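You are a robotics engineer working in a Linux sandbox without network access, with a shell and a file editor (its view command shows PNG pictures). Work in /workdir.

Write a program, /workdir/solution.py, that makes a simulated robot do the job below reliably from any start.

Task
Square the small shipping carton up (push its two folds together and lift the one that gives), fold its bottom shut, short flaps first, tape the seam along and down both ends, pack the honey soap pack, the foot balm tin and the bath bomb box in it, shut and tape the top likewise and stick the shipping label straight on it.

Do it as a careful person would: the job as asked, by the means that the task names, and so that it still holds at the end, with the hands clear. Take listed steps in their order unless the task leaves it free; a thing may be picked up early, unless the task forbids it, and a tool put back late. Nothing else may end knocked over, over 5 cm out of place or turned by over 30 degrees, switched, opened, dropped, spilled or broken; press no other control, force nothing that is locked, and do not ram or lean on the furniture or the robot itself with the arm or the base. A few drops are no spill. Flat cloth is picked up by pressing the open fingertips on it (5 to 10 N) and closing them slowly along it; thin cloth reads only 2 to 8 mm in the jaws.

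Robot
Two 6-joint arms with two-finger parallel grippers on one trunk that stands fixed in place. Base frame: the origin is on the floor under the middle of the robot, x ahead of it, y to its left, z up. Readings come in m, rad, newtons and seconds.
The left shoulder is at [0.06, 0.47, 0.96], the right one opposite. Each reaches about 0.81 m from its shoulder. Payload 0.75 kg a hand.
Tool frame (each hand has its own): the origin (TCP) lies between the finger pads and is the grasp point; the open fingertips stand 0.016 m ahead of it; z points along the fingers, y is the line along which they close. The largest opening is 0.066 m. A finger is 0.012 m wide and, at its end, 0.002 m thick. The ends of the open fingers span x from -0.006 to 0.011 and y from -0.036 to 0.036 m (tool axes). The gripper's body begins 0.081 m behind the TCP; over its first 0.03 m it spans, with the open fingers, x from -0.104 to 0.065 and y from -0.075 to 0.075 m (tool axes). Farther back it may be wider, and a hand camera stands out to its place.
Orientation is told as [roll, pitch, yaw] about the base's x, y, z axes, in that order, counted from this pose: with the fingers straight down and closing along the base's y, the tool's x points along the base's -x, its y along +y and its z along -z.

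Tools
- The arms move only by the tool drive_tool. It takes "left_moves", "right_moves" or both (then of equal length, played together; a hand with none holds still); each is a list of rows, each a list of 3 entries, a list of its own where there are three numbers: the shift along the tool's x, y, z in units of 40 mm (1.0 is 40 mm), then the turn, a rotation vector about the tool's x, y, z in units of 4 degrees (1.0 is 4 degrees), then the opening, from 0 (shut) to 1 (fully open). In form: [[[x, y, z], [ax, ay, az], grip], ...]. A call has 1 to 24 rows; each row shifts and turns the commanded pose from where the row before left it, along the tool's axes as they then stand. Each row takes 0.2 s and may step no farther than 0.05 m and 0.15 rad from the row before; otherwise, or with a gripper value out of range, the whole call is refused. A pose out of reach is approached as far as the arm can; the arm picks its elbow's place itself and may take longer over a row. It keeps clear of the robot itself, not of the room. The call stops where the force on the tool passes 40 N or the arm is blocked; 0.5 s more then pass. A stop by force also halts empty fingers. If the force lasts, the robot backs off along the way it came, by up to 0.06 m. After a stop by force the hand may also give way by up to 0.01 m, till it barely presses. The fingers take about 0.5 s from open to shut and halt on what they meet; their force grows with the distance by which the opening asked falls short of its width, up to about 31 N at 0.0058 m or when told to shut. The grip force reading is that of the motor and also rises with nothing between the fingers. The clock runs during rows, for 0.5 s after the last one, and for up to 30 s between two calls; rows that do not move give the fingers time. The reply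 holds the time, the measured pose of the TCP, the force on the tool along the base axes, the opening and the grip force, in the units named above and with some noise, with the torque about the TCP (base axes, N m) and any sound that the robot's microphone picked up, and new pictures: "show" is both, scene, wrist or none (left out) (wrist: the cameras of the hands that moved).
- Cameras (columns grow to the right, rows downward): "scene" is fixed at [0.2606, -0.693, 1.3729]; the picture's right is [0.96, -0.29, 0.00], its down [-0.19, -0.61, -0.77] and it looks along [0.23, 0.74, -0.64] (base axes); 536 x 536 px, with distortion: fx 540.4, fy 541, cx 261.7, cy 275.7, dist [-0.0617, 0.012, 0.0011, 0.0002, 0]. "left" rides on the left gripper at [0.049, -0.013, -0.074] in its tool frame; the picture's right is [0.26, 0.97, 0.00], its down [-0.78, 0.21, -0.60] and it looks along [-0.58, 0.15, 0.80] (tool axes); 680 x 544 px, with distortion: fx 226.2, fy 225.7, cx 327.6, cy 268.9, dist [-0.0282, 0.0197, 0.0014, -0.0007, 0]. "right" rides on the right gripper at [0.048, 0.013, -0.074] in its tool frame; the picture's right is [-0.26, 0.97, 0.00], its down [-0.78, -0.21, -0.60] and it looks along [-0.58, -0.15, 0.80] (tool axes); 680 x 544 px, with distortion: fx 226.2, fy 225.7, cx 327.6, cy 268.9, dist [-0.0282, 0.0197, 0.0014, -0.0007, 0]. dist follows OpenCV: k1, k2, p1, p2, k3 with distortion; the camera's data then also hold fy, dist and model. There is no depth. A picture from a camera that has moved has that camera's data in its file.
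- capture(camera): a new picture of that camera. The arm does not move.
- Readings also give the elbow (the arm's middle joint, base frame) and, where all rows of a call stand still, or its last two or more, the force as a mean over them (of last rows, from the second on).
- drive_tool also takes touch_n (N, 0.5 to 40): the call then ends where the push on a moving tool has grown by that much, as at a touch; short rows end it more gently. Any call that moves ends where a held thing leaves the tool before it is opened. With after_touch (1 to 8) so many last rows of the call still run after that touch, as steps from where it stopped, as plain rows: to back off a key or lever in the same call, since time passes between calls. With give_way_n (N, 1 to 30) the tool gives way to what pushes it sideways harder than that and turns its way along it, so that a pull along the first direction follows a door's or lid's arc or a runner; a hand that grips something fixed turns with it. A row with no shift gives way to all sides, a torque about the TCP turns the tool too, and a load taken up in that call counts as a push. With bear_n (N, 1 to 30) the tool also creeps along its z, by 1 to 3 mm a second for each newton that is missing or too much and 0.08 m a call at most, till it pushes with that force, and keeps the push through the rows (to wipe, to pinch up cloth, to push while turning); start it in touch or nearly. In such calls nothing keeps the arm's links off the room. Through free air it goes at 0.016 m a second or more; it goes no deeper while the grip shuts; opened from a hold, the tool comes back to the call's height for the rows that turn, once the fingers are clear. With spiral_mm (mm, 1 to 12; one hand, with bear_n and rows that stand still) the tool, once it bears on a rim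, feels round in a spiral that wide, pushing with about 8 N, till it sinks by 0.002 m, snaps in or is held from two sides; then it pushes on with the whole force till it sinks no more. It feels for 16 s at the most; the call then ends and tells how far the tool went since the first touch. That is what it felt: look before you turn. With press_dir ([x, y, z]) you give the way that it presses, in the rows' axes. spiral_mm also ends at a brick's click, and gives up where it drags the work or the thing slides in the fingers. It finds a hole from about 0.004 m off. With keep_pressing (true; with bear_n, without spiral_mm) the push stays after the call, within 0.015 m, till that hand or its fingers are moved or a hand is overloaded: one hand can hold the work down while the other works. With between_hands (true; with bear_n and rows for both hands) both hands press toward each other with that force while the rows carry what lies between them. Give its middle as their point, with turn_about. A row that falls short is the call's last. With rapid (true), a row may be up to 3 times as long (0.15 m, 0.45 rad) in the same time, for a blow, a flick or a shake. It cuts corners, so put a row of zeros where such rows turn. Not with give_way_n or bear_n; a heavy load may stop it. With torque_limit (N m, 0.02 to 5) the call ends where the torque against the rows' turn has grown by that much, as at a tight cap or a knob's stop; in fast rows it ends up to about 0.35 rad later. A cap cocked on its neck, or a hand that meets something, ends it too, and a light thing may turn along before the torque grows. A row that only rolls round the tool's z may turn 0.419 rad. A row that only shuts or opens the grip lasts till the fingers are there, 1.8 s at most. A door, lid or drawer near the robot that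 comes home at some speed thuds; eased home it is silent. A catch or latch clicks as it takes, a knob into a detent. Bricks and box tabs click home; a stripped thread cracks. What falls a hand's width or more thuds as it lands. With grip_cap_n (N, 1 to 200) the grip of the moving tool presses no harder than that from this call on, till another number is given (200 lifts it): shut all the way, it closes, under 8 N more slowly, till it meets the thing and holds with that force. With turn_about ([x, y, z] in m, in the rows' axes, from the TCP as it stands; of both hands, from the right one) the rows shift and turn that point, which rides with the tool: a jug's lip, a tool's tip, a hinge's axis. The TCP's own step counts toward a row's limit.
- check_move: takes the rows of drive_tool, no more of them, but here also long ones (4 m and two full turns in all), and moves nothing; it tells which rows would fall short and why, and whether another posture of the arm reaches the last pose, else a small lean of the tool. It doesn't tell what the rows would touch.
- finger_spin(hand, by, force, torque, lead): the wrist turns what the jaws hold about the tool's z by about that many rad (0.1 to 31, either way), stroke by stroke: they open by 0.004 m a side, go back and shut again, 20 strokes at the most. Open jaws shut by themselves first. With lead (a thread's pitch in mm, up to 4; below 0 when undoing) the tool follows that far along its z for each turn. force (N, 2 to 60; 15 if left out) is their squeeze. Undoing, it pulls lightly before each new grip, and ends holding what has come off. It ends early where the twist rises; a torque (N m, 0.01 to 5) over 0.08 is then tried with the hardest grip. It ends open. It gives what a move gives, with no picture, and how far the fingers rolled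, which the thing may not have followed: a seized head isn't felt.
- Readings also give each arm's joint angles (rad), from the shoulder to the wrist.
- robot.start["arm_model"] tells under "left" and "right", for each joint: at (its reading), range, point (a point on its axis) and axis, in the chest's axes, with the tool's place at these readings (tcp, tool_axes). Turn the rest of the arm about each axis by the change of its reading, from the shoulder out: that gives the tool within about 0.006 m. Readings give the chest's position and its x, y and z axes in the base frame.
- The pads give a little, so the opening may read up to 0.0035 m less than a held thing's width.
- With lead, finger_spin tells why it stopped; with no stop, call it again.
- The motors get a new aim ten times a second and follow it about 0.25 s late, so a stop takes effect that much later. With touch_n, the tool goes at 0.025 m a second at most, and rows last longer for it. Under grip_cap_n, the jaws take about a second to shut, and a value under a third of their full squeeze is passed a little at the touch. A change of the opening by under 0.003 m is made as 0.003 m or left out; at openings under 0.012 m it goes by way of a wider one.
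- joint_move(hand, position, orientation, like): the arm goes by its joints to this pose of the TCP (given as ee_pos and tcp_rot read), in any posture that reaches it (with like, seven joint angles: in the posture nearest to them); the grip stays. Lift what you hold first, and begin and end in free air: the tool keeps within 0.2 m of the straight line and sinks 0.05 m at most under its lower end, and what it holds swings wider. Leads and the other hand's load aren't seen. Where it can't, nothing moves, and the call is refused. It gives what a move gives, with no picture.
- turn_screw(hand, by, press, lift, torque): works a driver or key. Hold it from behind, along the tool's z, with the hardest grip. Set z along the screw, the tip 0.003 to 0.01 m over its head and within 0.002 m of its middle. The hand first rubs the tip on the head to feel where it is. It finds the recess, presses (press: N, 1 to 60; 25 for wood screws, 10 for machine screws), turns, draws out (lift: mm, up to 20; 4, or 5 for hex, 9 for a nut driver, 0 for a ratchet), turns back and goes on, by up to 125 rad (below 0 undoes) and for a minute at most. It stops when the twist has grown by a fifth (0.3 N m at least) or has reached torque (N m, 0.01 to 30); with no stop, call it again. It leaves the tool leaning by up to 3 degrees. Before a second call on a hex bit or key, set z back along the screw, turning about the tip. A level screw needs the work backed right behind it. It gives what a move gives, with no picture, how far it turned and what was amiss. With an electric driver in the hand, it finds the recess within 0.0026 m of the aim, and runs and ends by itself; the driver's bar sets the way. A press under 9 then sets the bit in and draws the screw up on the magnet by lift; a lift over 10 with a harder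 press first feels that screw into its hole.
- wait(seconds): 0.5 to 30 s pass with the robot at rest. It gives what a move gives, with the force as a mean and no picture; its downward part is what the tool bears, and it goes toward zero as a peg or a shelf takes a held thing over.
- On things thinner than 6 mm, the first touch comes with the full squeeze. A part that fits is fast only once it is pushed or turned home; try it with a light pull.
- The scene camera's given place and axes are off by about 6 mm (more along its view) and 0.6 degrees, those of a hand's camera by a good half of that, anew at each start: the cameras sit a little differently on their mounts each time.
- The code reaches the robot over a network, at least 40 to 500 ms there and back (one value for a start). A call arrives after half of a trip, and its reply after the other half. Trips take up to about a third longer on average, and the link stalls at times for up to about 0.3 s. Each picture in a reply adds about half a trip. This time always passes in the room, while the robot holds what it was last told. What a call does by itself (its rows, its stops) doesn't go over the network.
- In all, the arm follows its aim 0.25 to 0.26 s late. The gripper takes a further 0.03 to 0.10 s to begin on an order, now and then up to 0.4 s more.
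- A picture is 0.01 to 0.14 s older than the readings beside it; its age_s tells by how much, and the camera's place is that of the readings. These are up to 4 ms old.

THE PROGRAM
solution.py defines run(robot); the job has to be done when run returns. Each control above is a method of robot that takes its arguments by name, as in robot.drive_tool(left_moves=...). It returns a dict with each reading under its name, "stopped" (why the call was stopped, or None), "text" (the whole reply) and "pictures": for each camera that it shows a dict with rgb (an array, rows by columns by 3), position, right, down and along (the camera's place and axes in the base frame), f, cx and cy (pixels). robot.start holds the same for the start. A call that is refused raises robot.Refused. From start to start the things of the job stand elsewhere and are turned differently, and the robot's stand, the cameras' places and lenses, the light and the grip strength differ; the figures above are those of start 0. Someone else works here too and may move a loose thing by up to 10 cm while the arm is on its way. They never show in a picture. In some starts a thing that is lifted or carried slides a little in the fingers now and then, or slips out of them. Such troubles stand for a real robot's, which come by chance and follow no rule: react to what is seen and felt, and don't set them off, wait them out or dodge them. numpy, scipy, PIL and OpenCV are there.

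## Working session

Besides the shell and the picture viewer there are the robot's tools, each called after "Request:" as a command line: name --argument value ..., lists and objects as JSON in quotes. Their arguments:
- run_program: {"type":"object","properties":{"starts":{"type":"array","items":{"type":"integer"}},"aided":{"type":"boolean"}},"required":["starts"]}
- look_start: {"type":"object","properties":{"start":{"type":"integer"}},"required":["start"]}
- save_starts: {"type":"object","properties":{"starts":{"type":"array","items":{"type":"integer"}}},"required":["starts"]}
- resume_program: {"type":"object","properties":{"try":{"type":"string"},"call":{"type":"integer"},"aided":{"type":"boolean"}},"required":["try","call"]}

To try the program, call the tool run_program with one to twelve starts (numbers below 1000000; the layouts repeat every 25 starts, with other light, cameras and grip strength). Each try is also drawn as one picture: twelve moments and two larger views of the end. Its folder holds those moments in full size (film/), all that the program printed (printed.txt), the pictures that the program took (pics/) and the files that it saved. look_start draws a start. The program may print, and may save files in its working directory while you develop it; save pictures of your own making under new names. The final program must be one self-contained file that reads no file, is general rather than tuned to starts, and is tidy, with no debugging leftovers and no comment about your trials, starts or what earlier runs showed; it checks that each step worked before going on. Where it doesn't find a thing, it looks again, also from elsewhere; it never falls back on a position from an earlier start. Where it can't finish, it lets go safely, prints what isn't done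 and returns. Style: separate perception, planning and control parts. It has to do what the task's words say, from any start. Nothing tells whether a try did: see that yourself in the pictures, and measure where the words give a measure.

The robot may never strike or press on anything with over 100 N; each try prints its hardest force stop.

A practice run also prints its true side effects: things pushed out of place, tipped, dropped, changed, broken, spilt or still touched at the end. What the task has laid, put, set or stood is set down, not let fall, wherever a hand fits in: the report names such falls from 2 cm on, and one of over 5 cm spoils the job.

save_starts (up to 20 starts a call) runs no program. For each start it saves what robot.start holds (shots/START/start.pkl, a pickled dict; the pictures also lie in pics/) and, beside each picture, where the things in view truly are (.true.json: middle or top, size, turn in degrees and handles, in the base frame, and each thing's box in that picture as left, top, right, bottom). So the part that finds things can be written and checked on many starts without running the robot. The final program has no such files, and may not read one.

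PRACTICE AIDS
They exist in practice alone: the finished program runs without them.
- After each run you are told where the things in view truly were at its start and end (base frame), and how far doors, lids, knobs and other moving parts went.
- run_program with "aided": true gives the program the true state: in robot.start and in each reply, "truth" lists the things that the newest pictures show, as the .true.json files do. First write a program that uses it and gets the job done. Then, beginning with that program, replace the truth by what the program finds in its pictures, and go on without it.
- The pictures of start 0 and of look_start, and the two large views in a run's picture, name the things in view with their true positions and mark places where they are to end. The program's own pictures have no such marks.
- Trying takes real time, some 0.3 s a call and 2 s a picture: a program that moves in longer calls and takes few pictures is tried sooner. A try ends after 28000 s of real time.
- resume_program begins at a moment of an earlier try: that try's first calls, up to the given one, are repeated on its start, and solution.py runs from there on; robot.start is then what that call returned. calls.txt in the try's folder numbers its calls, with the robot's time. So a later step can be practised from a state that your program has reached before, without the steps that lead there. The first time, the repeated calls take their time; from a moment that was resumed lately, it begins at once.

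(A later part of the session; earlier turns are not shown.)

```bash
cd /workdir && cat src/a_geo.py src/b_things.py
```

```text
import copy
import itertools

import cv2
import numpy as np
from scipy.spatial import ConvexHull
from scipy.spatial.transform import Rotation

# ======================================================================
# Geometry and arm kinematics
# ======================================================================

X, Y, Z = np.eye(3)
DEG = np.pi / 180
HANDS = ("left", "right")
OTHER = {"left": "right", "right": "left"}
SIDE = {"left": -1, "right": 1}
SHOULDER = {"left": np.array([0.06, 0.47, 0.96]), "right": np.array([0.06, -0.47, 0.96])}
JOINT_MIN = np.array([-3.054, -1.815, 0.035, -3.054, -1.832, -3.054])
JOINT_MAX = np.array([3.054, 1.221, 3.106, 3.054, 2.199, 3.054])
UPPER_ARM = np.array([0.0596, 0.0, 0.3])
FOREARM = 0.3
REACH = np.linalg.norm(UPPER_ARM) + FOREARM
HAND_LENGTH = 0.2
FINGERS_DOWN = np.diag([-1.0, 1.0, -1.0])
TIP = 0.016
OPEN = 0.066


class Failed(Exception):
    """A step of the job could not be done."""


def unit(v):
    v = np.asarray(v, float)
    return v / np.linalg.norm(v)


def cross(a, b):
    return np.array([a[1] * b[2] - a[2] * b[1], a[2] * b[0] - a[0] * b[2], a[0] * b[1] - a[1] * b[0]])


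def turn(vector):
    return cv2.Rodrigues(np.asarray(vector, float))[0]


def turn_vector(matrix):
    return Rotation.from_matrix(matrix).as_rotvec()


def about_y(a):
    c, s = np.cos(a), np.sin(a)
    return np.array([[c, 0, s], [0, 1.0, 0], [-s, 0, c]])


def about_z(a):
    c, s = np.cos(a), np.sin(a)
    return np.array([[c, -s, 0], [s, c, 0], [0, 0, 1.0]])


def heading(azimuth):
    return np.array([np.cos(azimuth * DEG), np.sin(azimuth * DEG), 0.0])


def azimuth_of(v):
    return np.arctan2(v[1], v[0]) / DEG


def wrap(angle, period=360.0):
    return (angle + period / 2) % period - period / 2


def axes(z, x):
    """Tool axes with the fingers along z and the hand camera toward x."""
    z = unit(z)
    x = unit(x - z * (x @ z))
    return np.stack([x, cross(z, x), z], 1)


def aim(azimuth, elevation, roll=0.0):
    """Tool axes pointing along an azimuth, so many degrees below the horizon."""
    return about_z(azimuth * DEG) @ about_y((90 + elevation) * DEG) @ about_z(roll * DEG)


class Linkage:
    """An arm's kinematics; the errors are those of its joint zeros and of its shoulder's place and tilt."""

    def __init__(self, hand, errors=np.zeros(12)):
        self.side = SIDE[hand]
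        self.zero, self.shoulder, self.tilt = errors[:6].copy(), SHOULDER[hand] + errors[6:9], turn(errors[9:12])

    def chain(self, q):
        """Points on the six joint axes, the axes, and the TCP's place and axes."""
        s, q = self.side, q + self.zero
        waist = self.tilt @ about_z(s * q[0])
        forearm = waist @ about_y(q[1] + q[2])
        rolled = forearm @ about_z(s * q[3])
        pitched = rolled @ about_y(q[4])
        elbow = self.shoulder + waist @ about_y(q[1]) @ UPPER_ARM
        wrist = elbow + FOREARM * forearm[:, 2]
        points = np.array([self.shoulder, self.shoulder, elbow, wrist, wrist, wrist])
        lines = np.array([s * waist[:, 2], waist[:, 1], waist[:, 1], s * forearm[:, 2], rolled[:, 1], s * pitched[:, 2]])
        return points, lines, wrist + HAND_LENGTH * pitched[:, 2], pitched @ about_z(s * q[5])

    def forward(self, q):
        return Pose(*self.chain(q)[2:])

    def slack(self, pose):
        """How much farther the arm could stretch than a pose needs."""
        return REACH - np.linalg.norm(pose.p - HAND_LENGTH * pose.R[:, 2] - self.shoulder)

    def postures(self, pose):
        """The joint angles for a pose with the wrist bent either way, within their ranges or not."""
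        s, w = self.side, (pose.p - HAND_LENGTH * pose.R[:, 2] - self.shoulder) @ self.tilt
        upper, offset = np.hypot(UPPER_ARM[0], UPPER_ARM[2]), np.arctan2(UPPER_ARM[0], UPPER_ARM[2])
        c = (w @ w - upper ** 2 - FOREARM ** 2) / (2 * upper * FOREARM)
        if abs(c) > 1:
            return []
        bend, waist = np.arccos(c), np.arctan2(w[1], w[0])
        shoulder = (np.arctan2(np.hypot(w[0], w[1]), w[2]) - offset
                    - np.arctan2(FOREARM * np.sin(bend), upper + FOREARM * c))
        M = (self.tilt @ about_z(waist) @ about_y(shoulder + bend + offset)).T @ pose.R
        return [np.array([s * waist, shoulder, bend + offset, s * np.arctan2(k * M[1, 2], k * M[0, 2]),
                          k * np.arctan2(np.hypot(M[0, 2], M[1, 2]), M[2, 2]),
                          s * np.arctan2(k * M[2, 1], -k * M[2, 0])]) - self.zero for k in (1, -1)]

    def nearest(self, pose, near):
        found = [q for q in self.postures(pose) if (q >= JOINT_MIN).all() and (q <= JOINT_MAX).all()]
        return min(found, key=lambda q: np.abs(q - near).sum()) if found else None


class Pose:
    """An aim for one hand: TCP place and axes, opening (m) and the force it is to push with."""

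    def __init__(self, p, R, width=None, push=(0, 0, 0)):
        self.p, self.R = np.array(p, float), np.array(R, float)
        self.width, self.push = width, np.array(push, float)

    def but(self, shift=(0, 0, 0), width=None, push=None):
        return Pose(self.p + shift, self.R, self.width if width is None else width,
                    self.push if push is None else push)

    def back(self, distance):
        return self.but(-distance * self.R[:, 2])

    def turned(self, centre, vector, shift=(0, 0, 0)):
        Q = turn(vector)
        return Pose(centre + shift + Q @ (self.p - centre), Q @ self.R, self.width, Q @ self.push)

    def carried(self, start, end):
        """The pose after something that it rides on has gone from one place and axes to another."""
        Q = end.R @ start.R.T
        return Pose(end.p + Q @ (self.p - start.p), Q @ self.R, self.width, Q @ self.push)

    def toward(self, other, f):
        R = self.R @ turn(turn_vector(self.R.T @ other.R) * f)
        width = self.width if other.width is None else self.width + (other.width - self.width) * f
        return Pose(self.p + (other.p - self.p) * f, R, width, self.push + (other.push - self.push) * f)

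    @property
    def tip(self):
        return self.p + TIP * self.R[:, 2]


ORIGIN = Pose(np.zeros(3), np.eye(3))


def tip_at(point, R, width=None, push=(0, 0, 0)):
    return Pose(point - TIP * R[:, 2], R, width, push)
from a_geo import *

# ======================================================================
# The things of the job, as groups of blocks
# ======================================================================

TABLE = 0.74
CARD = 0.0035
LENGTH, WIDTH, FLAP = 0.22, 0.15, 0.076
RIGHT, LEFT, FAR, NEAR = range(4)
LEVEL, BENT, SPLAYED = 81, 35, -38
HINGE_HEIGHT = np.array([0.0505, 0.0505, 0.047, 0.047])
CORNER_SIGNS = np.array(list(itertools.product((-1.0, 1.0), repeat=3)))
BLOCK_EDGES = np.array([(a, a + bit) for a in range(8) for bit in (1, 2, 4) if not a & bit])


def block(centre, *halves):
    """The eight corners of a block with these half edges."""
    return centre + CORNER_SIGNS @ np.array(halves)


def box(x, y, z):
    """A block between these limits, given in mm."""
    low, high = np.array([x, y, z]).T / 1000
    return block((low + high) / 2, *np.diag(high - low) / 2)


def drum(x, y, radius, z):
    """An upright cylinder made of blocks, given in mm."""
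    side = radius * np.tan(np.pi / 16)
    return [box((-radius, radius), (-side, side), z) @ about_z(k * np.pi / 8) + np.array([x, y, 0]) / 1000
            for k in range(8)]


class Thing:
    """A rigid thing with its place p and axes R."""

    def __init__(self, name, colours, shape, symmetry=360):
        self.name, self.colours, self.shape, self.symmetry = name, colours, np.array(shape), symmetry
        self.p, self.R = np.zeros(3), np.eye(3)
        self.step_axes = np.eye(3)

    def blocks(self):
        return self.p + self.shape @ self.R.T

    def bulk(self):
        """The space that the thing takes, which may be more than its coloured parts."""
        return self.p + GUN_BULK @ self.R.T if self.name == GUN.name else self.blocks()

    def at(self, p, R=None):
        twin = copy.copy(self)
        twin.p, twin.R = np.array(p, float), self.R if R is None else R
        return twin

    def moved(self, step):
        return self.at(self.p + self.step_axes @ step[:3], turn(self.step_axes @ step[3:6]) @ self.R)

    def resting(self, level=TABLE):
        return self.at(self.p + (level - self.bulk()[..., 2].min()) * Z)

    def carried(self, start, end):
        """The thing after the hand that holds it has gone from one pose to another."""
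        pose = Pose(self.p, self.R).carried(start, end)
        return self.at(pose.p, pose.R)

    @property
    def middle(self):
        return self.p

    @property
    def top(self):
        return self.blocks()[..., 2].max()

    def centred(self, place, R=None):
        """The thing with its middle above a place of the table."""
        twin = self.at(self.p, R)
        return twin.at(twin.p + np.append(place[:2] - twin.middle[:2], 0))


class Carton(Thing):
    """Four walls and eight flaps. Its x runs along the seam, its z toward the flaps that are worked on.

    The angles, in degrees, are the fold between the right and the near wall (90: square), the upper
    flaps and the lower flaps (0: in line with their wall, 90: shut).
    """

    def __init__(self):
        super().__init__("carton", ("card", "tape"), [], 180)
        self.angles = np.array([2.0] + [0.0] * 8)

    def bent(self, index, value):
        twin = copy.copy(self)
        twin.angles = self.angles.copy()
        twin.angles[index] = value
        return twin

    def folded(self, side, angle):
        return self.bent(1 + np.asarray(side), angle)

    def flap(self, side):
        return self.angles[1 + np.asarray(side)]

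    def moved(self, step):
        return super().moved(step).bent(slice(None), self.angles + step[6:] / DEG)

    @property
    def fold(self):
        return self.angles[0]

    @property
    def flat(self):
        return self.fold < 10

    @property
    def shut(self):
        return self.angles[1:5].min() > BENT

    @property
    def across(self):
        return self.R @ heading(self.fold)

    @property
    def middle(self):
        return self.p + WIDTH / 2 * self.across

    def wall(self, side):
        """The middle of a wall's inner face, the wall's direction and its outward normal."""
        seam, across = self.R[:, 0], self.across
        place, along = ((-WIDTH * across, seam), (WIDTH * across, -seam),
                        (LENGTH * seam, across), (-LENGTH * seam, -across))[side]
        return self.middle + place / 2, along, cross(along, self.R[:, 2])

    def hinge(self, side):
        """The middle of an upper flap's hinge, the hinge's direction and the wall's outward normal."""
        place, along, out = self.wall(side)
        return place + out * CARD / 2 + HINGE_HEIGHT[side] * self.R[:, 2], along, out

    def flap_axes(self, side, angle):
        """The direction from an upper flap's hinge to its edge, and the normal of its outer face."""
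        out, up, a = self.wall(side)[2], self.R[:, 2], angle * DEG
        return np.cos(a) * up - np.sin(a) * out, np.sin(a) * up + np.cos(a) * out

    def blocks(self):
        found = np.empty((3, 4, 8, 3))
        for side in range(4):
            place, along, out = self.wall(side)
            place, half = place + out * CARD / 2, (LENGTH if side < FAR else WIDTH) / 2
            found[0, side] = block(place, along * half, self.R[:, 2] * HINGE_HEIGHT[side], out * CARD / 2)
            for row, up in ((1, self.R[:, 2]), (2, -self.R[:, 2])):
                a = self.angles[4 * row - 3 + side] * DEG
                way = np.cos(a) * up - np.sin(a) * out
                found[row, side] = block(place + HINGE_HEIGHT[side] * up + way * FLAP / 2, along * (half - CARD),
                                         way * FLAP / 2, cross(along, way) * CARD / 2)
        return found.reshape(12, 8, 3)

    def lying(self, place, azimuth):
        """The carton on its right wall, with the seam along an azimuth."""
        seam = heading(azimuth)
        return self.centred(place, np.stack([seam, Z, cross(seam, Z)], 1)).resting()

    def standing(self, place, azimuth):
        return self.centred(place, about_z(azimuth * DEG)).resting()

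    def upended(self):
        """The square carton that lies on its worked flaps, told with the other flaps as the upper ones."""
        other = Carton().bent(slice(None), np.concatenate([[90], self.angles[5:], self.angles[1:5]]))
        return other.standing(self.middle, wrap(self.azimuth + 50, 180) - 50)

    def placed(self, place, azimuth):
        return self.centred(place, about_z((azimuth - self.azimuth) * DEG) @ self.R)

    @property
    def azimuth(self):
        return azimuth_of(self.R[:, 0])


SOAP = Thing("honey soap pack", ("yellow",), [box((-39, 39), (-24, 24), (-14, 13))], 180)
BOMB = Thing("bath bomb box", ("purple",), [box((-26, 26), (-26, 26), (-21, 21))], 90)
TIN = Thing("foot balm tin", ("green", "white"), drum(0, 0, 26.5, (-15.5, 15.5)), 0)
GOODS = (SOAP, TIN, BOMB)
GOODS_NAMES = [good.name for good in GOODS]

# The label's x runs from its free end into the feeder.
LABEL = Thing("label", ("white",), [box((-57, 57), (-38, 38), (-0.1, 0.1))], 180)
LABEL_LEVEL = TABLE + 0.075
FEEDER = Thing("feeder", (), [box((-33, 85), (-60, 60), (-75, 0)), box((-57, 57), (-38, 38), (-1, 1))])

# The tape gun's origin is in its roller; x runs from the handle to the nose, y toward the tape roll.
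HANDLE = box((-295, -168), (23, 42), (-15, 13))
STRIP = block(np.array([-0.036, 0.0385, 0.0]), 0.056 * heading(120), 0.0005 * heading(30), 0.024 * Z)
ROLL = Thing("tape roll", ("tape",), drum(0, 0, 51, (-25, 22)), 0)
ROLL_IN_GUN = np.array([-0.106, 0.058, 0.0])
GUN = Thing("tape gun", ("blue", "tape"), [HANDLE, STRIP, *(ROLL.shape + ROLL_IN_GUN), *drum(0, 0, 12, (-24, 24))])
GUN_BULK = np.array([HANDLE, box((-55, 12), (-12, 30), (-29, 29)), box((-175, -55), (-5, 112), (-29, 26))])

LEAFLET = Thing("leaflet", ("white", "card", "tape"),
                [block(np.array([0, 0, 0.1325]), 0.21 * Y, np.array([0.07, 0, 0.1325]), np.array([0.001, 0, -0.0005]))], 0)

# The robot: a hand's body in tool axes, and the trunk with the arms' pedestals.
HAND_BODY = np.array([box((-22, 22), (-75, 75), (-90, -65)), box((40, 65), (-25, 25), (-88, -60)),
                      box((-108, -60), (-22, 22), (-125, -78)), box((-60, 40), (-20, 20), (-120, -80)),
                      box((-35, 35), (-35, 35), (-230, -90))])
TRUNK = np.array([box((-200, 172), (-600, 600), (790, 835)), box((-60, 150), (380, 560), (835, 1000)),
                  box((-60, 150), (-560, -380), (835, 1000))])
TABLE_TOP = np.array([box((0, 2000), (-2000, 2000), (0, 1000 * TABLE))])
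FINGER = np.array([box((-28, 28), (0, 22), (-65, -30)), box((-19, 19), (0, 13), (-30, -5)),
                   box((-9, 11), (0, 6), (-5, 16))])
NOTHING = np.zeros((0, 8, 3))


def finger_blocks(pose, tips=True):
    finger = (FINGER if tips else FINGER[:2]) + pose.width / 2 * Y
    return pose.p + np.concatenate([finger, finger * (1, -1, 1)]) @ pose.R.T


def body_blocks(linkage, q):
    """The hand's body and the forearm."""
    points, lines, p, R = linkage.chain(q)
    forearm = block((points[2] + points[3]) / 2, (points[3] - points[2]) * 0.55, 0.035 * lines[1],
                    0.035 * cross(lines[1], lines[3]))
    return np.concatenate([p + HAND_BODY @ R.T, forearm[None]])


def arm_blocks(linkage, q, width):
    return np.concatenate([body_blocks(linkage, q), finger_blocks(linkage.forward(q).but(width=width))])


def clearance(these, those, enough=0.05):
    """The least gap between two groups of blocks, below zero where they overlap."""
    rough = np.maximum(these.min(1)[:, None] - those.max(1), those.min(1) - these.max(1)[:, None]).max(2)
    i, j = np.nonzero(rough < enough)
    if not len(i):
        return enough
    a, b = these[i], those[j]
    edges = np.concatenate([a[:, (4, 2, 1)] - a[:, :1], b[:, (4, 2, 1)] - b[:, :1]], 1)
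    normals = np.cross(*(edges[:, k] for k in np.triu_indices(6, 1)))
    apart = np.abs(normals @ (a.mean(1) - b.mean(1))[..., None])[..., 0] - np.abs(normals @ edges.swapaxes(1, 2)).sum(2) / 2
    apart = (apart - 1e-12) / (np.linalg.norm(normals, axis=2) + 1e-12)
    return min(enough, np.maximum(apart.max(1), rough[i, j]).min())
```

```bash
cd /workdir && cat src/d_ways.py
```

```text
from c_see import *

# ======================================================================
# Planning: the ways of the hands for each piece of work
#
# A way is a list of poses that begins in free air. Where a piece of work
# can be done in several ways, they come in the order of preference.
# ======================================================================

PINCH_OPENING = 0.036
GUN_HANG = 51.2 * DEG
GUN_GRIP = np.array([-0.195, 0.033, -0.007])
ROLLER_IN_HAND = np.array([0.164, 0.032, 0.119])
ROLLER_RADIUS = 0.012
GUN_HANDLE = 0.02
TURNING_AXIS = -0.028
LABEL_ASIDE = 0.035
LABEL_HANG = 33


def ramp(value, *points):
    """Piecewise linear through (value, result) points."""
    return np.interp(value, *zip(*points))


def steps(first, last, size):
    return np.linspace(first, last, 1 + max(1, int(np.ceil(abs(last - first) / size))))


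def carry(thing, goal, lift, flip=np.zeros(3)):
    """A thing's places as it is lifted, turned by flip about its own axes, and set down at the goal."""
    yaw = azimuth_of((goal.R @ (thing.R @ turn(flip)).T)[:, 0]) * DEG
    shift = goal.middle - thing.middle
    size = max(np.linalg.norm(shift) / 0.06, abs(yaw) / 0.3, np.linalg.norm(flip) / 0.3, 1)
    aloft = [thing.centred(thing.middle + f * shift, about_z(f * yaw) @ thing.R @ turn(f * flip)) for f in steps(0, 1, 1 / size)]
    return [thing] + [place.resting(TABLE + lift) for place in aloft[:-1] + [goal]] + [goal]


def holding(grip, places):
    """The poses of a hand that keeps its grip on a thing through its places."""
    return [grip.carried(places[0], place) for place in places]


def bracing(pose, way):
    """The poses of a hand that stays where it is and takes up the level pushes of the other hand's way."""
    return [pose.but(push=pose.push - other.push * (1, 1, 0)) for other in way]


def watch_ways(hand, point):
    """Where a hand's camera has a point in the part of its picture that the fingers leave free."""
    toward = azimuth_of(point - SHOULDER[hand])
    for distance, elevation, swerve in itertools.product((0.22, 0.3), (58, 45, 72), (0, 25, -25)):
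        yield [Pose(point, aim(toward + SIDE[hand] * swerve, elevation), OPEN).back(distance)]


def twins(good):
    """The good with its axes turned in each way that leaves its shape as it is."""
    return [good.at(good.p, good.R @ about_z(a * DEG)) for a in range(0, 360, good.symmetry or 30)]


def grip_on(good, tilt):
    """A grip across the top of one of the goods, along its y, with the wrist tilted toward its x."""
    R = good.R @ axes(-np.sin(tilt * DEG) * X - np.cos(tilt * DEG) * Z, X)
    return tip_at(good.p + (good.shape[..., 2].max() - 0.015) * good.R[:, 2], R, np.ptp(good.shape[..., 1]) + 0.004)


def transfer_way(grip, places):
    """Come from above, take a thing through its places, and leave upward."""
    way = holding(grip, places)
    return [grip.but(0.06 * Z, OPEN), grip.but(width=OPEN)] + way[1:] + [way[-2].but(0.02 * Z)]


def slots(carton, good, arrangement):
    """Places for one of the goods in the carton, out of the short flaps' sweep, and the grips that fit in there.

    The hand leans toward the carton's middle, both across and along the seam.
    """
    end, side = arrangement
    for along, across in {SOAP.name: ((-0.03, -0.027), (-0.03, 0.027)), TIN.name: ((0.03, -0.033 * side),),
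                          BOMB.name: ((0.028, 0.033 * side),)}[good.name]:
        R = carton.R @ about_y((-8 if end * along > 0 else 4) * DEG) @ about_z(-np.sign(across) * 90 * DEG)
        goal = good.centred(carton.middle + carton.R @ (end * along, across, 0), R).resting(TABLE + 2 * CARD + 0.006)
        yield goal, grip_on(goal, 20)


def drag_ways(places):
    """Slide the flat carton under the pressed tips of the open fingers."""
    carton = places[0]
    for along, yaw in itertools.product((0.0, 0.05, -0.05), (0, 90, -90, 180)):
        point = np.append((carton.middle + along * carton.R[:, 0])[:2], TABLE + 2 * CARD + 0.002)
        yield transfer_way(tip_at(point, aim(carton.azimuth + 90 + yaw, 90), OPEN), places)


def stop_pose(carton, elevation):
    """The left fingertips on the table, against the lying carton's near fold."""
    c, s = np.cos(elevation * DEG), np.sin(elevation * DEG)
    point = carton.p - (LENGTH / 2 + CARD * np.sin(carton.fold * DEG) + 0.011 * s) * carton.R[:, 0]
    return tip_at(np.append(point[:2], TABLE + 0.006 * c), aim(carton.azimuth, elevation), OPEN, -4 * Z)


def stop_way(carton):
    outside = stop_pose(carton, 70 if carton.fold < 45 else 45).but(-0.005 * carton.R[:, 0], push=(0, 0, 0))
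    return [outside.but(0.035 * Z), outside]


def stop_leaving_way(carton):
    """The stop at the upright near wall, and its way out from under that wall before it leans over."""
    stop, seam = stop_pose(carton.bent(0, 90), 45), carton.R[:, 0]
    return [stop, stop.but(-0.015 * seam + 0.03 * Z, push=(0, 0, 0)), stop.but(-0.12 * seam + 0.16 * Z, push=(0, 0, 0))]


def far_fold(carton, fold):
    """Where the far and the left wall of the lying carton meet when it is opened to an angle."""
    return carton.p + carton.R @ (LENGTH / 2 * X + WIDTH * heading(fold))


def opening_way(carton):
    """Push the far fold toward the near one and lift it, so that the creases give and it stays a little open."""
    seam, R = carton.R[:, 0], aim(carton.azimuth + 180, 50)

    def pose(fold, force):
        return tip_at(far_fold(carton, fold) + 0.0035 * seam - 0.005 * Z, R, OPEN, -force * seam)

    outside, leaving = pose(2, 0).but(0.012 * seam), pose(22, 0).but(0.025 * seam)
    return ([outside.but(0.035 * Z), outside, pose(2, 2).but(push=-2 * seam - 3 * Z), pose(2, 11).but(push=-11 * seam - 2 * Z)]
            + [pose(a, ramp(a, (25, 11), (60, 7))) for a in (5, 10, 20, 30, 45, 60, 45, 30)] + [pose(24, 2), leaving])


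def straddle_pose(carton, fold, push=(0, 0)):
    """The right hand astride the far fold, one finger on the far wall and one on the left wall."""
    seam = carton.R[:, 0]
    place = far_fold(carton, fold) - ramp(fold, (70, 0.03), (92, 0.022), (135, 0.002)) * seam + 0.007 * Z
    return Pose(place, aim(carton.azimuth + 180, 70, 90), OPEN, -push[0] * seam - push[1] * Z)


def bending_ways(carton):
    """The three parts of opening the carton wide: half way, to square, and beyond so that it comes back square."""
    seam, start = carton.R[:, 0], min(carton.fold, 85)
    beside = straddle_pose(carton, start).but(0.02 * seam + 0.003 * Z)
    half = [beside.but(0.04 * Z), beside] + [straddle_pose(carton, a, (4, 0)) for a in steps(start, max(start, 50), 10)]
    square = [straddle_pose(carton, a, (5, ramp(a, (80, 0), (92, 10)))) for a in steps(max(start, 50), 92, 10)]
    beyond = [straddle_pose(carton, a, (ramp(a, (92, 5), (105, 1), (135, 4)), ramp(a, (100, 20), (115, 8), (137, 13))))
              for a in steps(92, 137, 8)]
    back = [straddle_pose(carton, a).but(0.004 * Z) for a in (135, 120, 105)]
    return half, square, beyond + back + [back[-1].but(0.05 * Z)]


def pinch_ways(carton, side, places=(0.0,), tilts=(0, 20, -20, 35, -35)):
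    """Onto a flap's free edge, at a place along its hinge."""
    hinge, along, _ = carton.hinge(side)
    outward, _ = carton.flap_axes(side, carton.flap(side))
    for tilt, place, facing in itertools.product(np.array(tilts) * DEG, places, (1, -1)):
        R = axes(np.sin(tilt) * along - np.cos(tilt) * outward, facing * along)
        grip = Pose(hinge + 0.06 * outward + place * along, R, PINCH_OPENING)
        yield [grip.but(0.04 * outward), grip]


def lugging_way(pinch, places):
    """Pinch a flap and take the carton through its places by it."""
    return pinch[:1] + holding(pinch[1], places) + [pinch[0].carried(places[0], places[-1])]


def shaping_ways(shapes, side):
    """Pinch a flap and keep hold of it while the carton goes through these shapes."""
    for ways in zip(*(pinch_ways(shape, side) for shape in shapes)):
        yield ways[0][:1] + [way[1] for way in ways] + ways[-1][:1]


def corner_ways(places, hand, elevations, height, force):
    """The open fingertips astride an upright corner, so that two hands hold the shut carton along its diagonal."""
    side = SIDE[hand]
    point = side * ((LENGTH / 2 + CARD) * X - (WIDTH / 2 + CARD) * Y + OPEN / 2 * heading(125)) + height * Z

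    def pose(place, elevation, facing, gap=0.0):
        ahead, tips = side * place.R @ heading(145), facing * place.R @ heading(55)
        down = np.tan(elevation * DEG) * (tips * tips[2] - Z)
        return tip_at(place.middle + place.R @ point - (gap + 0.008 * np.sin(np.arctan(np.linalg.norm(down)))) * ahead,
                      axes(ahead + down, cross(tips, ahead + down)), OPEN, (gap == 0) * force * side * place.R @ heading(162))

    for how in itertools.product(elevations, (1, -1)):
        first, last = ([pose(place, *how, 0.04).but(0.04 * Z), pose(place, *how, 0.008)] for place in (places[0], places[-1]))
        yield first + [pose(place, *how) for place in places] + last[::-1]


def turning_places(carton, sense):
    """The carton's places as it is lifted off its open flaps, turned over about its diagonal and set down."""
    axis = Pose(carton.middle + TURNING_AXIS * Z, np.eye(3))
    places = [carton.carried(axis, Pose(np.append(axis.p[:2], TABLE + 0.18), turn(sense * a * carton.R @ heading(145))))
              for a in steps(0, np.pi, 0.3)]
    return [carton] + places + [places[-1].resting(TABLE + 0.002)]


def finger_on_flap(carton, side, angle, radius, elevation, lean, facing):
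    """A fingertip just over a flap's outer face. The hand comes from outside and leans along the hinge."""
    hinge, along, out = carton.hinge(side)
    outward, face = carton.flap_axes(side, angle)
    ahead = -np.cos(elevation * DEG) * out - np.sin(elevation * DEG) * Z
    R = axes(np.cos(lean * DEG) * ahead - np.sin(lean * DEG) * along, facing * along)
    return tip_at(hinge + radius * outward + 0.003 * face, R), R[:, 1] * np.sign(-R[:, 1] @ out)


def hook_ways(carton, side):
    """Bend a short flap far into the carton with the outer finger's pad, so that it stays level."""
    _, along, out = carton.hinge(side)
    for facing in (1, -1):
        way = []
        for a in steps(min(carton.flap(side), 80) - 12, 162, 15):
            elevation = ramp(a, (0, 70), (45, 75), (90, 85), (135, 88), (160, 98))
            pose, inward = finger_on_flap(carton, side, a, ramp(a, (30, 0.064), (90, 0.052), (162, 0.049)),
                                          elevation, 32 * facing, facing)
            aside = ramp(a, (10, 0.02), (45, 0.048)) * facing * along
            force = ramp(a, (0, 0), (15, 8), (30, 8), (50, 2), (100, 0), (162, -5))
            way.append(pose.but(0.015 * inward - aside, 0.03, -force * out))
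        yield [way[0].back(0.03)] + way


def fork_pose(carton, side, place, width, *finger):
    pose, inward = finger_on_flap(carton, side, *finger)
    return pose.but(place * carton.R[:, 0] - width / 2 * inward, width)


def fork_ways(carton, side, place):
    """Fold a long flap down with the upper finger; the lower one ends against the wall."""
    out = carton.wall(side)[2]
    for lean, facing in itertools.product((0, 20, -20, 35, -35), (1, -1)):
        way = [fork_pose(carton, side, place, ramp(a, (-30, 0.03), (30, OPEN)), a, ramp(a, (30, 0.064), (60, 0.052), (90, 0.045)),
                         ramp(a, (-45, 25), (0, 38), (30, 53), (60, 60)), lean, facing)
               .but(push=-ramp(a, (0, 1), (15, 8), (30, 8), (80, 0)) * out)
               for a in steps(min(carton.flap(side), 60) - 15, 90, 15)]
        yield [way[0].but(0.01 * out + 0.02 * Z)] + way + [way[-1].but(-0.009 * out)]


def steady_ways(carton):
    """Hold the shut carton by its left top edge, clear of the tape."""
    out = carton.wall(LEFT)[2]
    for lean, place, facing in itertools.product((0, 20, 35), (0.04, 0.0), (1, -1)):
        pose = fork_pose(carton, LEFT, place, 0.045, 90, 0.032, 48, lean, facing)
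        yield [pose.but(0.02 * out + 0.04 * Z), pose.but(0.01 * out + 0.02 * Z), pose]


def seam_point(carton, along=0.0, across=0.0, up=0.0):
    """A point counted from the middle of the shut flaps' outer face."""
    return carton.middle + carton.R @ np.array([along, across, HINGE_HEIGHT[RIGHT] + CARD / 2 + up])


def hold_ways(carton):
    """Close both long flaps with one finger on each, near the end where the tape arrives last."""
    seam = carton.R[:, 0]
    for lean, facing in itertools.product((0.0, 0.15, 0.3), (-1, 1)):
        way = [tip_at(seam_point(carton, -0.07, 0, 0.064 * np.cos(a * DEG)),
                      axes(ramp(a, (50, lean + 0.3), (80, lean)) * seam - Z, facing * seam),
                      min(OPEN, 2 * (0.079 - 0.064 * np.sin(a * DEG)))) for a in steps(45, 90, 10)]
        yield [way[0].back(0.04)] + way


def gun_ways(gun):
    """Onto the lying gun's handle from above, and up until the gun hangs free."""
    for swerve in (0, 6, -6, 12, -12):
        grip = Pose(gun.p + gun.R @ GUN_GRIP, axes(-Z, gun.R @ heading(swerve)), 0.046)
        yield [grip.but(0.07 * Z), grip, grip.but(0.08 * Z), grip.but(0.26 * Z)]


def gun_in_hand():
    """The tape gun in tool axes, as it hangs from a hand that took it from above."""
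    nose = np.array([np.sin(GUN_HANG), 0, np.cos(GUN_HANG)])
    return GUN.at(ROLLER_IN_HAND, np.stack([nose, -Y, cross(nose, -Y)], 1))


def tape_ways(carton, gun):
    """The legs of a taping stroke for a gun given in tool axes: up the far wall, along the top, down the near wall.

    Each leg is the way up to where the roller is just off the card, and the way over which it rolls.
    """
    seam, end = carton.R[:, 0], LENGTH / 2 + CARD + ROLLER_RADIUS

    def roller(along, up, lean, push=(0, 0)):
        c, s = np.cos(lean * DEG), np.sin(lean * DEG)
        nose, roll = s * seam - c * Z, c * seam + s * Z
        R = np.stack([nose, roll, cross(nose, roll)], 1) @ gun.R.T
        return Pose(seam_point(carton, along, 0, up) - R @ gun.p, R, 0.0, push[0] * seam + push[1] * Z)

    far = ([roller(end + 0.015, 0.06, -5).but(-0.03 * carton.across), roller(end + 0.022, -0.02, -8), roller(end + 0.012, -0.058, -10)],
           [roller(end, up, -10, (-5.5, 0)) for up in (-0.058, -0.012, -0.003)])
    top = ([roller(end + 0.003, 0.022, -8), roller(0.106, 0.024, -6), roller(0.106, 0.017, -5)],
           [roller(along, ROLLER_RADIUS, lean, (0, -8)) for along, lean in ((0.106, -5), (0.055, 0), (-0.02, 10), (-0.107, 10))])
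    near = ([roller(-0.107, 0.022, 35), roller(-end - 0.012, 0.022, 50), roller(-end - 0.012, -0.006, 53)],
            [roller(-end, up, 53, (5, 0)) for up in (-0.006, -0.06)])
    return far, top, near, ([roller(-0.15, -0.06, 40), roller(-0.18, -0.03, 25), roller(-0.19, 0.04, 10)], [])


def peeling_ways(label):
    """Onto the label's free end, and up and over the feeder so that it peels off."""
    ahead = label.R[:, 0]
    for elevation, roll in itertools.product((20, 30), (-90, 90)):
        grip = Pose(label.p - 0.055 * ahead + 0.005 * Z, aim(azimuth_of(ahead), elevation, roll), 0.024)
        yield ([grip.but(-0.035 * ahead + 0.04 * Z), grip.but(-0.03 * ahead + 0.012 * Z), grip]
               + [grip.but(x * ahead + z * Z) for x, z in ((0.002, 0.015), (0.012, 0.04), (0.025, 0.07), (0.025, 0.1), (0, 0.15))])


def label_in_hand(grip):
    """The peeled label in tool axes, for a grip with the jaws' y up or down."""
    droop = 13 * DEG * np.sign(-grip.R[2, 1])
    ahead = np.cos(droop) * Z + np.sin(droop) * Y
    return LABEL.at(0.055 * ahead, np.stack([ahead, X, cross(ahead, X)], 1))


def label_place(carton):
    """The label as it is to lie on the carton: along the seam, on the left flap."""
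    return LABEL.at(seam_point(carton, 0, LABEL_ASIDE), carton.R)


def laying_ways(carton):
    """Touch down with the hanging label's far end, lower the held end round it, and draw the fingers out."""
    seam, end = carton.R[:, 0], label_place(carton).p + 0.057 * carton.R[:, 0]
    for roll in (-90, 90):
        arc = [Pose(end + 0.111 * (np.sin(a * DEG) * Z - np.cos(a * DEG) * seam) + 0.002 * Z, aim(carton.azimuth, 20, roll), 0.0)
               for a in steps(LABEL_HANG, 6, 9)]
        loose = arc[-1].but(0.004 * Z, 0.012)
        yield [arc[0].but(0.04 * Z)] + arc + [loose, loose.but(-0.04 * seam + 0.006 * Z), loose.but(-0.05 * seam + 0.07 * Z)]


def dabbing_ways(carton, places):
    """The shut fingertips over places along the label, and down on each."""
    label = label_place(carton)
    for elevation, swerve, roll in itertools.product((60, 48), (20, 0, 40), (0, 180, 90, -90)):
        R = aim(carton.azimuth + 90 + swerve, elevation, roll)
        spots = [tip_at(label.p + label.R @ (along, across, 0.003), R, 0.0) for along, across in places]
        yield [spots[0].but(0.05 * Z)] + [spot.but(lift * Z) for spot in spots for lift in (0.014, 0.0, 0.014)]
```

```bash
cd /workdir && cat src/d_plan.py
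```

```text
from d_ways import *

# ======================================================================
# Planning: postures, ways through free air and choice among ways of working
# ======================================================================

AMPLE = 0.012
ENOUGH = 0.005
PACKING_LIFT = 0.185
TILTS = (0, 20, -20, -38, 34)
ASIDE, BETWEEN = np.array([0.5, 0.42]), np.array([0.38, 0.05])
DABS = ((0.03, 0), (0.0, 0), (-0.025, 0), (-0.048, 0), (0.048, 0))
ARRANGEMENTS = list(itertools.product((1, -1), repeat=2))
REST = np.array([5.0, -25.0, 110.0, 0.0, 85.0, -60.0]) * DEG
SURVEY = np.array([[45, 15, 85, 5, 60, 10], [70, -10, 100, -20, 70, 115], [65, 10, 110, -40, 80, -25],
                   [75, -20, 145, 85, -35, 90], [45, 15, 100, 160, -40, -5], [15, 0, 110, -155, -50, -20],
                   [35, 25, 70, -160, -90, 15], [-10, -5, 120, 0, 65, -90]]) * DEG


def leeway(qs):
    """How far a series of postures keeps from joint limits, jumps, a straight wrist and the own forearm, in m."""
    limits = 0.1 * np.minimum(qs - JOINT_MIN, JOINT_MAX - qs).min()
    smooth = 0.03 * (1.5 - np.abs(np.diff(qs, axis=0)).max(initial=0))
    straight = 0.1 * (np.abs(qs[:, 4]).min() - 0.06)
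    cramped = 0.1 * (2.2 - np.abs(qs[:, 4]) - 0.45 * np.maximum(0, np.sign(qs[:, 4]) * -np.cos(qs[:, 5]))).min()
    return min(limits, smooth, straight, cramped)


def sweep(linkage, first, last, width, held):
    """The blocks of an arm, and of what it holds, on the way from one posture to another."""
    found = []
    for q in np.linspace(first, last, 2 + int(np.abs(last - first).max() / (5 * DEG))):
        pose = linkage.forward(q)
        found += [arm_blocks(linkage, q, width), pose.p + held @ pose.R.T]
    return np.concatenate(found)


def halts(linkage, first, last):
    """Postures that cut a swing into pieces over which the hand keeps near a straight line."""
    places = np.array([linkage.forward(q).p for q in np.linspace(first, last, 9)])
    stray = np.linalg.norm(places - np.linspace(places[0], places[-1], 9), axis=1).max()
    if stray < 0.14 and places[:, 2].min() > places[[0, -1], 2].min() - 0.03:
        return [last]
    middle = (first + last) / 2
    return halts(linkage, first, middle) + halts(linkage, middle, last)


def ways_out(linkage, q):
    """Postures above and behind a posture, by way of which it may be left or reached."""
    pose = linkage.forward(q)
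    poses = [pose.but(0.06 * Z), pose.but(0.14 * Z), pose.back(0.06), pose.back(0.06).but(0.1 * Z)]
    found = [other for other in (linkage.nearest(p, q) for p in poses) if other is not None and np.abs(other - q).max() < 1.5]
    return [q] + found + [q - np.array([0, 0.35, 0, 0, 0, 0]), np.concatenate([[q[0] / 2, -0.3, 1.45], q[3:]])]


def route(linkage, start, goal, width, obstacles, held=NOTHING):
    """Postures by which the arm swings clear of the obstacles from one posture to another."""
    outs, ins = ways_out(linkage, start), ways_out(linkage, goal)
    paths = [[start, a, b, goal] for a in outs for b in ins]
    paths += [[start, a, middle, b, goal] for a in outs for b in ins for middle in (outs[-1], ins[-1])]
    paths.sort(key=lambda path: sum(0.3 + np.abs((b - a) * (2, 2, 2, 1, 1, 0.5)).max()
                                    for a, b in zip(path, path[1:]) if a is not b))
    known = {}

    def room(a, b):
        if (id(a), id(b)) not in known:
            known[id(a), id(b)] = clearance(sweep(linkage, a, b, width, held), obstacles)
        return known[id(a), id(b)]

    tightest = min(room(start, start), room(goal, goal))
    for wanted in (0.025, 0.012, 0.004):
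        for path in paths:
            if all(room(a, b) >= min(wanted, room(a, a) - 0.002, room(b, b) - 0.002) and room(b, b) >= min(wanted, tightest)
                   for a, b in zip(path, path[1:])):
                return [q for a, b in zip(path, path[1:]) if a is not b for q in halts(linkage, a, b)]
    raise Failed("no free way for the arm")


def spot_of(carton):
    return np.append(carton.middle[:2], carton.azimuth)


def apart(spot, other):
    return np.linalg.norm((spot - other) * (1, 1, 0.002))


class Stroke:
    """A way that a hand can follow: its postures, the blocks of the arm at each, and the least room it leaves.

    The partner is the other hand's stroke, and the places are those of the thing that is moved.
    """

    def __init__(self, room, hand=None, way=None, postures=None, blocks=None, partner=None, places=()):
        self.room, self.hand, self.way = room, hand, way
        self.postures, self.blocks, self.partner, self.places = postures, blocks, partner, places

    @property
    def hands(self):
        return {self.hand} | (set() if self.partner is None else self.partner.hands)

    @property
    def swept(self):
        return np.concatenate([self.blocks.reshape(-1, 8, 3), NOTHING if self.partner is None else self.partner.swept]
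                              + [place.blocks() for place in self.places])


def best(strokes, wanted=AMPLE):
    """The first stroke with the room that is wanted, or else the one with the most."""
    top = Stroke(-1.0)
    for stroke in strokes:
        top = max(top, stroke, key=lambda one: one.room)
        if top.room >= wanted:
            break
    return top


class Planner:
    """Chooses among ways, and chooses where the carton is to stand for them."""

    def __init__(self, world):
        self.world = world
        self.linkage = {hand: world.rig.linkage(hand) for hand in HANDS}
        self.fixed = np.concatenate([TRUNK, world.leaflet.blocks(), world.feeder.blocks()])
        self.floor = -1.0

    def obstacles(self, moved):
        """The fixed things, and the loose ones but for the carton and those that are named as moved."""
        return np.concatenate([self.fixed] + [thing.bulk() for name, thing in self.world.things.items()
                                              if name not in ("carton", LABEL.name, *moved)])

    def strokes(self, hand, ways, near=NOTHING, partner=None, together=False, held=NOTHING, others=NOTHING, places=(), moved=()):
        """Strokes along the ways. The fingers may touch what is near; the partner moves along or has ended its way."""
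        linkage, near, around = self.linkage[hand], np.concatenate([near, TABLE_TOP]), self.obstacles(moved)
        others = np.concatenate([around, others])
        for way in ways:
            slack = min([AMPLE if partner is None else partner.room] + [linkage.slack(pose) for pose in way])
            if slack <= max(self.floor, 0.0):
                yield Stroke(slack - AMPLE)
                continue
            for qs in np.unwrap([linkage.postures(pose) for pose in way], axis=0).swapaxes(0, 1):
                room = min(slack, leeway(qs))
                if room <= max(self.floor, 0.0):
                    yield Stroke(room - AMPLE)
                    continue
                bodies = np.array([body_blocks(linkage, q) for q in qs])
                blocks = np.concatenate([bodies, [np.concatenate([finger_blocks(p), p.p + held @ p.R.T]) for p in way]], 1)
                room = min(room, clearance(blocks.reshape(-1, 8, 3), others, AMPLE),
                           clearance(bodies.reshape(-1, 8, 3), near, AMPLE) + 0.008)
                if places and room > self.floor:
                    room = min(room, clearance(np.concatenate([place.blocks() for place in places]), around, AMPLE) + 0.002)
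                if partner is not None and room > self.floor:
                    pairs = zip(blocks, partner.blocks) if together else [(blocks.reshape(-1, 8, 3), partner.blocks[-1])]
                    room = min([room] + [clearance(a, b, 0.025) - 0.005 for a, b in pairs])
                yield Stroke(room, hand, way, qs, blocks, partner, places)

    def pair(self, first, second):
        """The best stroke of those that second gives for each of the first strokes as its partner."""
        return best(stroke for one in first
                    for stroke in (second(one) if one.room > max(self.floor, 0.0) else [one]))

    def both(self, left_ways, right_ways, places):
        """The right hand's stroke, with the left hand's as its partner that moves along."""
        right_ways = list(right_ways)
        return self.pair(self.strokes("left", left_ways, places=places),
                         lambda left: self.strokes("right", right_ways, NOTHING, left, True, places=places))

    def watch(self, hand, point, obstacles):
        return best(self.strokes(hand, watch_ways(hand, point), others=obstacles + 0.03 * Z))

    def putting(self, hand, grip, lift, obstacles=NOTHING, moved=GOODS_NAMES):
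        return best(self.strokes(hand, [[grip.but(lift * Z), grip]], others=obstacles, moved=moved))

    def transfer(self, good, goals, lift, obstacles, moved):
        """The stroke that takes one of the goods to the first goal, given with its grip, that a hand can bring it to."""
        picks = {}

        def strokes():
            for (goal, grip), hand in ((pair, hand) for pair in itertools.islice(goals, 700) for hand in HANDS):
                if self.putting(hand, grip, lift, obstacles, moved).room <= 0:
                    continue
                for k, twin in sorted(enumerate(twins(good)), key=lambda one: -one[1].R[:, 0] @ goal.R[:, 0]):
                    pick = grip.carried(goal, twin)
                    key = hand, k, round(pick.R[2, 0], 2)
                    if key not in picks:
                        picks[key] = self.putting(hand, pick.but(width=OPEN), lift, obstacles, moved).room
                    if picks[key] > 0:
                        places = carry(twin, goal, lift)
                        yield from self.strokes(hand, [transfer_way(pick, places)], others=obstacles, places=places, moved=moved)

        return best(strokes(), ENOUGH)

    def arranging(self, carton, arrangement):
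        """The room that the left hand has to bring the goods into the carton in an arrangement."""
        return min(max(self.putting("left", grip, PACKING_LIFT).room for _, grip in slots(carton, good, arrangement))
                   for good in GOODS)

    def arrangement(self, carton):
        return max(ARRANGEMENTS, key=lambda one: self.arranging(carton, one))

    def packing(self, carton):
        yield Stroke(self.arranging(carton, self.arrangement(carton)))

    def packing_in(self, good, carton, arrangement, moved=()):
        return self.transfer(good, slots(carton, good, arrangement), PACKING_LIFT, carton.blocks(), [good.name, *moved])

    def free_places(self, good, near):
        """Places for one of the goods on the free table, the nearest to a point first."""
        spots = map(np.array, itertools.product(np.arange(0.22, 0.63, 0.025), np.arange(-0.15, 0.55, 0.025)))
        taken = np.concatenate([self.obstacles([good.name]), self.world.carton.blocks()])
        for spot, yaw in itertools.product(sorted(spots, key=lambda one: np.linalg.norm(one - near)), (0, 45, 90, 135)):
            if yaw < max(good.symmetry, 1):
                goal = good.centred(spot, about_z((azimuth_of(SHOULDER["left"][:2] - spot) + yaw) * DEG)).resting(TABLE + 0.002)
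                if self.world.margin(goal.blocks()) > 0.02 and clearance(goal.blocks(), taken) > 0.03:
                    yield goal

    def putting_down(self, good, goals):
        grips = ((twin, grip_on(twin, tilt)) for goal in goals for tilt in TILTS for twin in twins(goal))
        return self.transfer(good, grips, 0.06, self.world.carton.blocks(), [good.name])

    def parking(self, good, carton, moved):
        """The stroke that takes one of the goods to where it is out of the way and can be packed from later.

        If no hand reaches both places, the stroke takes it to where the left hand can go on with it.
        """
        arrangement = self.arrangement(carton)
        aside = (goal for goal in self.free_places(good, ASIDE) if self.packing_in(goal, carton, arrangement, moved).room > ENOUGH)
        between = (goal for goal in self.free_places(good, BETWEEN) if np.linalg.norm(goal.p - good.p) > 0.05
                   and self.putting("left", grip_on(goal, 20).but(width=OPEN), 0.06, moved=[good.name]).room > ENOUGH)
        direct = self.putting_down(good, itertools.islice(aside, 12))
        return direct if direct.room > 0 else self.putting_down(good, between)

    def drag(self, carton, goal):
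        places = carry(carton, goal, 0.0)
        return best(stroke for hand in HANDS[::-1] for stroke in self.strokes(hand, drag_ways(places), places=places))

    def opening(self, carton):
        """The right hand's stroke that first opens the flat carton, with the left hand's stop as its partner."""
        return self.pair(self.strokes("left", [stop_way(carton)]),
                         lambda stop: self.strokes("right", [opening_way(carton)], partner=stop))

    def bending(self, carton):
        """The right hand's stroke that opens the carton wide, with the left hand's stop as its partner."""
        stop = best(self.strokes("left", [stop_way(carton) + stop_leaving_way(carton)]))
        stroke = best(self.strokes("right", [sum(bending_ways(carton), [])]))
        stroke.partner, stroke.room = stop, min(stroke.room, stop.room)
        return stroke

    def lugging(self, carton, *goals, lift=0.0, flip=np.zeros(3)):
        """The stroke of a hand that takes the carton by a flap to the first of the goals that it can."""
        blocks, pinches = carton.blocks(), []
        for hand, side in (("left", NEAR), ("right", FAR), ("left", LEFT), ("right", RIGHT)):
            for way in pinch_ways(carton, side, (0.0, 0.025, -0.025), (0, 20, -20, 35, -35, 48, -48)):
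                if (carton.flap(side) < 20 and best(self.strokes(hand, [way])).room > max(self.floor, 0.0)
                        and clearance(way[1].p + HAND_BODY @ way[1].R.T, blocks, 0.01) > 0.003):
                    pinches.append((hand, way))
        return best((stroke for goal in goals if pinches for places in [carry(carton, goal, lift, flip)] for hand, way in pinches
                     for stroke in self.strokes(hand, [lugging_way(way, places)], places=places)), 0.008)

    def caging(self, carton, goal):
        """Both hands slide the shut carton to a goal."""
        places = carry(carton, goal, 0.0)
        return self.both(*(corner_ways(places, hand, (45, 30, 60), 0.005, 7) for hand in HANDS), places)

    def moving(self, carton, goal):
        """The stroke that brings the carton to a goal, or else the first of two that do."""
        mover = self.drag if carton.flat else self.caging if carton.shut else self.lugging
        direct = mover(carton, goal)
        if direct.room > ENOUGH / 2:
            return direct
        ends = spot_of(carton), spot_of(goal)
        shifts = itertools.product(np.arange(-0.12, 0.07, 0.03), np.arange(-0.12, 0.13, 0.04), range(-60, 61, 20))
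        vias = (carton.placed(spot, spot[2]) for spot in sorted((np.mean(ends, 0) + shift for shift in shifts),
                                                                key=lambda one: sum(apart(one, end) ** 2 for end in ends)))
        for via in itertools.islice((via for via in vias if self.footing(via) > 0), 60):
            first = mover(carton, via)
            if first.room > ENOUGH / 2 and mover(via, goal).room > ENOUGH / 2:
                return first
        return direct

    def shaping(self, shapes, left, right):
        """Both hands pinch opposite flaps and take the carton through these shapes."""
        return self.both(shaping_ways(shapes, left), shaping_ways(shapes, right), shapes)

    def truing(self, carton):
        return self.shaping([carton, carton.bent(0, 90 + 2 * np.sign(90 - carton.fold)).centred(carton.middle)], NEAR, FAR)

    def splaying(self, carton):
        start = carton.flap([LEFT, RIGHT])
        return self.shaping([carton.folded([LEFT, RIGHT], start + f * (-75 - start)) for f in steps(0, 1, 0.2)], LEFT, RIGHT)

    def turning(self, carton):
        """Both hands squeeze the carton and turn it over."""
        return best(self.both(*(corner_ways(places, hand, (20,), TURNING_AXIS, 12) for hand in HANDS), places)
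                    for places in (turning_places(carton, sense) for sense in (1, -1)))

    def standing_up(self, carton, station):
        """The stroke that stands the lying carton up, at its station or else somewhere near."""
        nearby = (station.placed(carton.middle + (x, y, 0), carton.azimuth + yaw)
                  for yaw, x, y in itertools.product((30, 60, 0, -30), (0, -0.05), (0.05, 0, -0.05)))
        goals = [goal for goal in (station, *nearby) if self.footing(goal) > 0]
        return self.lugging(carton, *goals, lift=0.025, flip=-np.pi / 2 * X)

    def squaring(self, carton, station):
        yield self.opening(carton)
        yield self.bending(carton.bent(0, 20))
        slid = carton.at(carton.p - 0.03 * carton.R[:, 0])
        yield Stroke(clearance(slid.bent(0, 135).blocks(), self.obstacles(())))
        yield self.standing_up(slid.bent(0, 90), station)
        yield self.standing_up(carton.bent(0, 90), station)

    def short_flap(self, carton, side):
        """One hand pinches another flap, then the other hand hooks the short flap."""
        hand, brace = HANDS if side == NEAR else HANDS[::-1]
        hook = best(self.strokes(hand, hook_ways(carton, side)))
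        if hook.room <= max(self.floor, 0.0):
            return hook
        pinches = pinch_ways(carton, FAR) if side == NEAR else pinch_ways(carton, LEFT, (0.06, 0.03, 0.0))
        return self.pair(self.strokes(brace, pinches, carton.blocks()),
                         lambda pinch: self.strokes(hand, [hook.way], partner=pinch))

    def long_flaps(self, carton):
        """The left hand pinches its flap while the right folds the other one; then the left folds its own."""
        near = carton.folded([RIGHT, LEFT], 90).blocks()

        def at(place):
            first = self.pair(self.strokes("left", pinch_ways(carton, LEFT, (-place,)), near),
                              lambda pinch: self.strokes("right", fork_ways(carton, RIGHT, place), near, pinch))
            return self.pair([first], lambda one: self.strokes("left", fork_ways(carton, LEFT, place), near, one))

        return best(map(at, (0.0, -0.03)))

    def hold(self, carton):
        return best(self.strokes("left", hold_ways(carton), carton.folded(range(4), 90).blocks()))

    def taping(self, carton, gun):
        """The gun's stroke from the far to the near end."""
        way = [pose for coming, rolling in tape_ways(carton, gun) for pose in coming + rolling]
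        return best(self.strokes("right", [way], carton.blocks(), held=gun.bulk(), moved=[GUN.name]))

    def steady(self, carton, taping):
        """The left hand's stroke that holds the carton while the gun goes over its second half."""
        return best(self.strokes("left", steady_ways(carton), carton.blocks(), others=taping.blocks[10:].reshape(-1, 8, 3)))

    def fetching(self, gun):
        return best(self.strokes("right", gun_ways(gun), moved=[GUN.name]))

    def peeling(self, label, carton):
        """The left hand's stroke that takes the label off the feeder, which its fingers come close to."""
        without_feeder = copy.copy(self)
        without_feeder.fixed = np.concatenate([TRUNK, self.world.leaflet.blocks()])
        return best(without_feeder.strokes("left", peeling_ways(label),
                                           self.world.feeder.blocks(), others=carton.blocks()))

    def laying(self, carton):
        """The left hand's stroke that lays the label."""
        return best(self.strokes("left", laying_ways(carton), carton.blocks()))

    def dabbing(self, carton, places, laying=None):
        """The right hand's stroke that presses the label on; the left hand may still hold it."""
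        holder = NOTHING if laying is None else laying.blocks[-4:].reshape(-1, 8, 3)
        return best(self.strokes("right", dabbing_ways(carton, places), carton.blocks(), others=holder))

    def labelling(self, carton):
        laying = self.laying(carton)
        yield laying
        yield self.dabbing(carton, DABS[:1], laying) if laying.way else laying
        yield self.dabbing(carton, DABS)
        yield self.peeling(self.world.things[LABEL.name], carton)

    def short_flaps(self, carton):
        square = carton.bent(0, 90).centred(carton.middle)
        if carton.flap(FAR) < LEVEL:
            yield self.short_flap(square.folded(NEAR, 90), FAR)
        if carton.flap(NEAR) < LEVEL:
            yield self.short_flap(square, NEAR)
            yield self.truing(carton)

    def sealing(self, carton):
        shut = carton.folded(range(4), 90)
        taping = self.taping(shut, gun_in_hand())
        yield taping
        yield self.hold(shut)
        yield self.steady(shut, taping) if taping.way else taping
        if carton.flap(LEFT) < BENT:
            yield self.long_flaps(carton.folded([FAR, NEAR], 90))

    def footing(self, carton):
        """The room that a standing carton has to the table's edges and to the fixed things."""
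        blocks, overhang = carton.blocks(), 0.02 if carton.angles[5] < BENT else 0.045
        return min((self.world.margin(blocks[:4]) + overhang) / 2, clearance(blocks, self.obstacles(()), AMPLE))

    def room_for(self, carton, work, floor=-1.0):
        """The least room in a piece of work; the count stops as soon as it is down to the floor."""
        self.floor, room = floor, self.footing(carton)
        strokes = work(carton)
        while room > floor and (stroke := next(strokes, None)):
            room = min(room, stroke.room)
        self.floor = -1.0
        return room

    def station(self, carton, work, azimuths):
        """The carton turned and shifted to a place nearby where the work has room, and that room."""
        def room_at(spot, floor):
            return self.room_for(carton.placed(spot, spot[2]), work, floor)

        top = here = spot_of(carton)
        room = self.room_for(carton, work)
        spots = list(map(np.array, itertools.product(np.arange(0.28, 0.58, 0.03), np.arange(-0.32, 0.2, 0.03), azimuths)))
        for size in (None, 0.015, 0.015, 0.008, 0.008):
            if size:
                spots = [top + np.array(step) * (size, size, 400 * size) for step in itertools.product((-1, 0, 1), repeat=3)]
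            for spot in sorted(spots, key=lambda one: apart(one, here)):
                if room < 0.008 and (found := room_at(spot, floor := max(room, -0.03) + 0.0005)) > floor:
                    top, room = spot, found
        floor = min(room, 0.008) - 0.002
        for step in np.diag([0.01, 0.01, 3.0]):
            up, down = (len(list(itertools.takewhile(lambda k: room_at(top + k * way, floor) > floor, (1, 2, 3))))
                        for way in (step, -step))
            top = top + step * (up - down) / 2
        return carton.placed(top, top[2]), room
```

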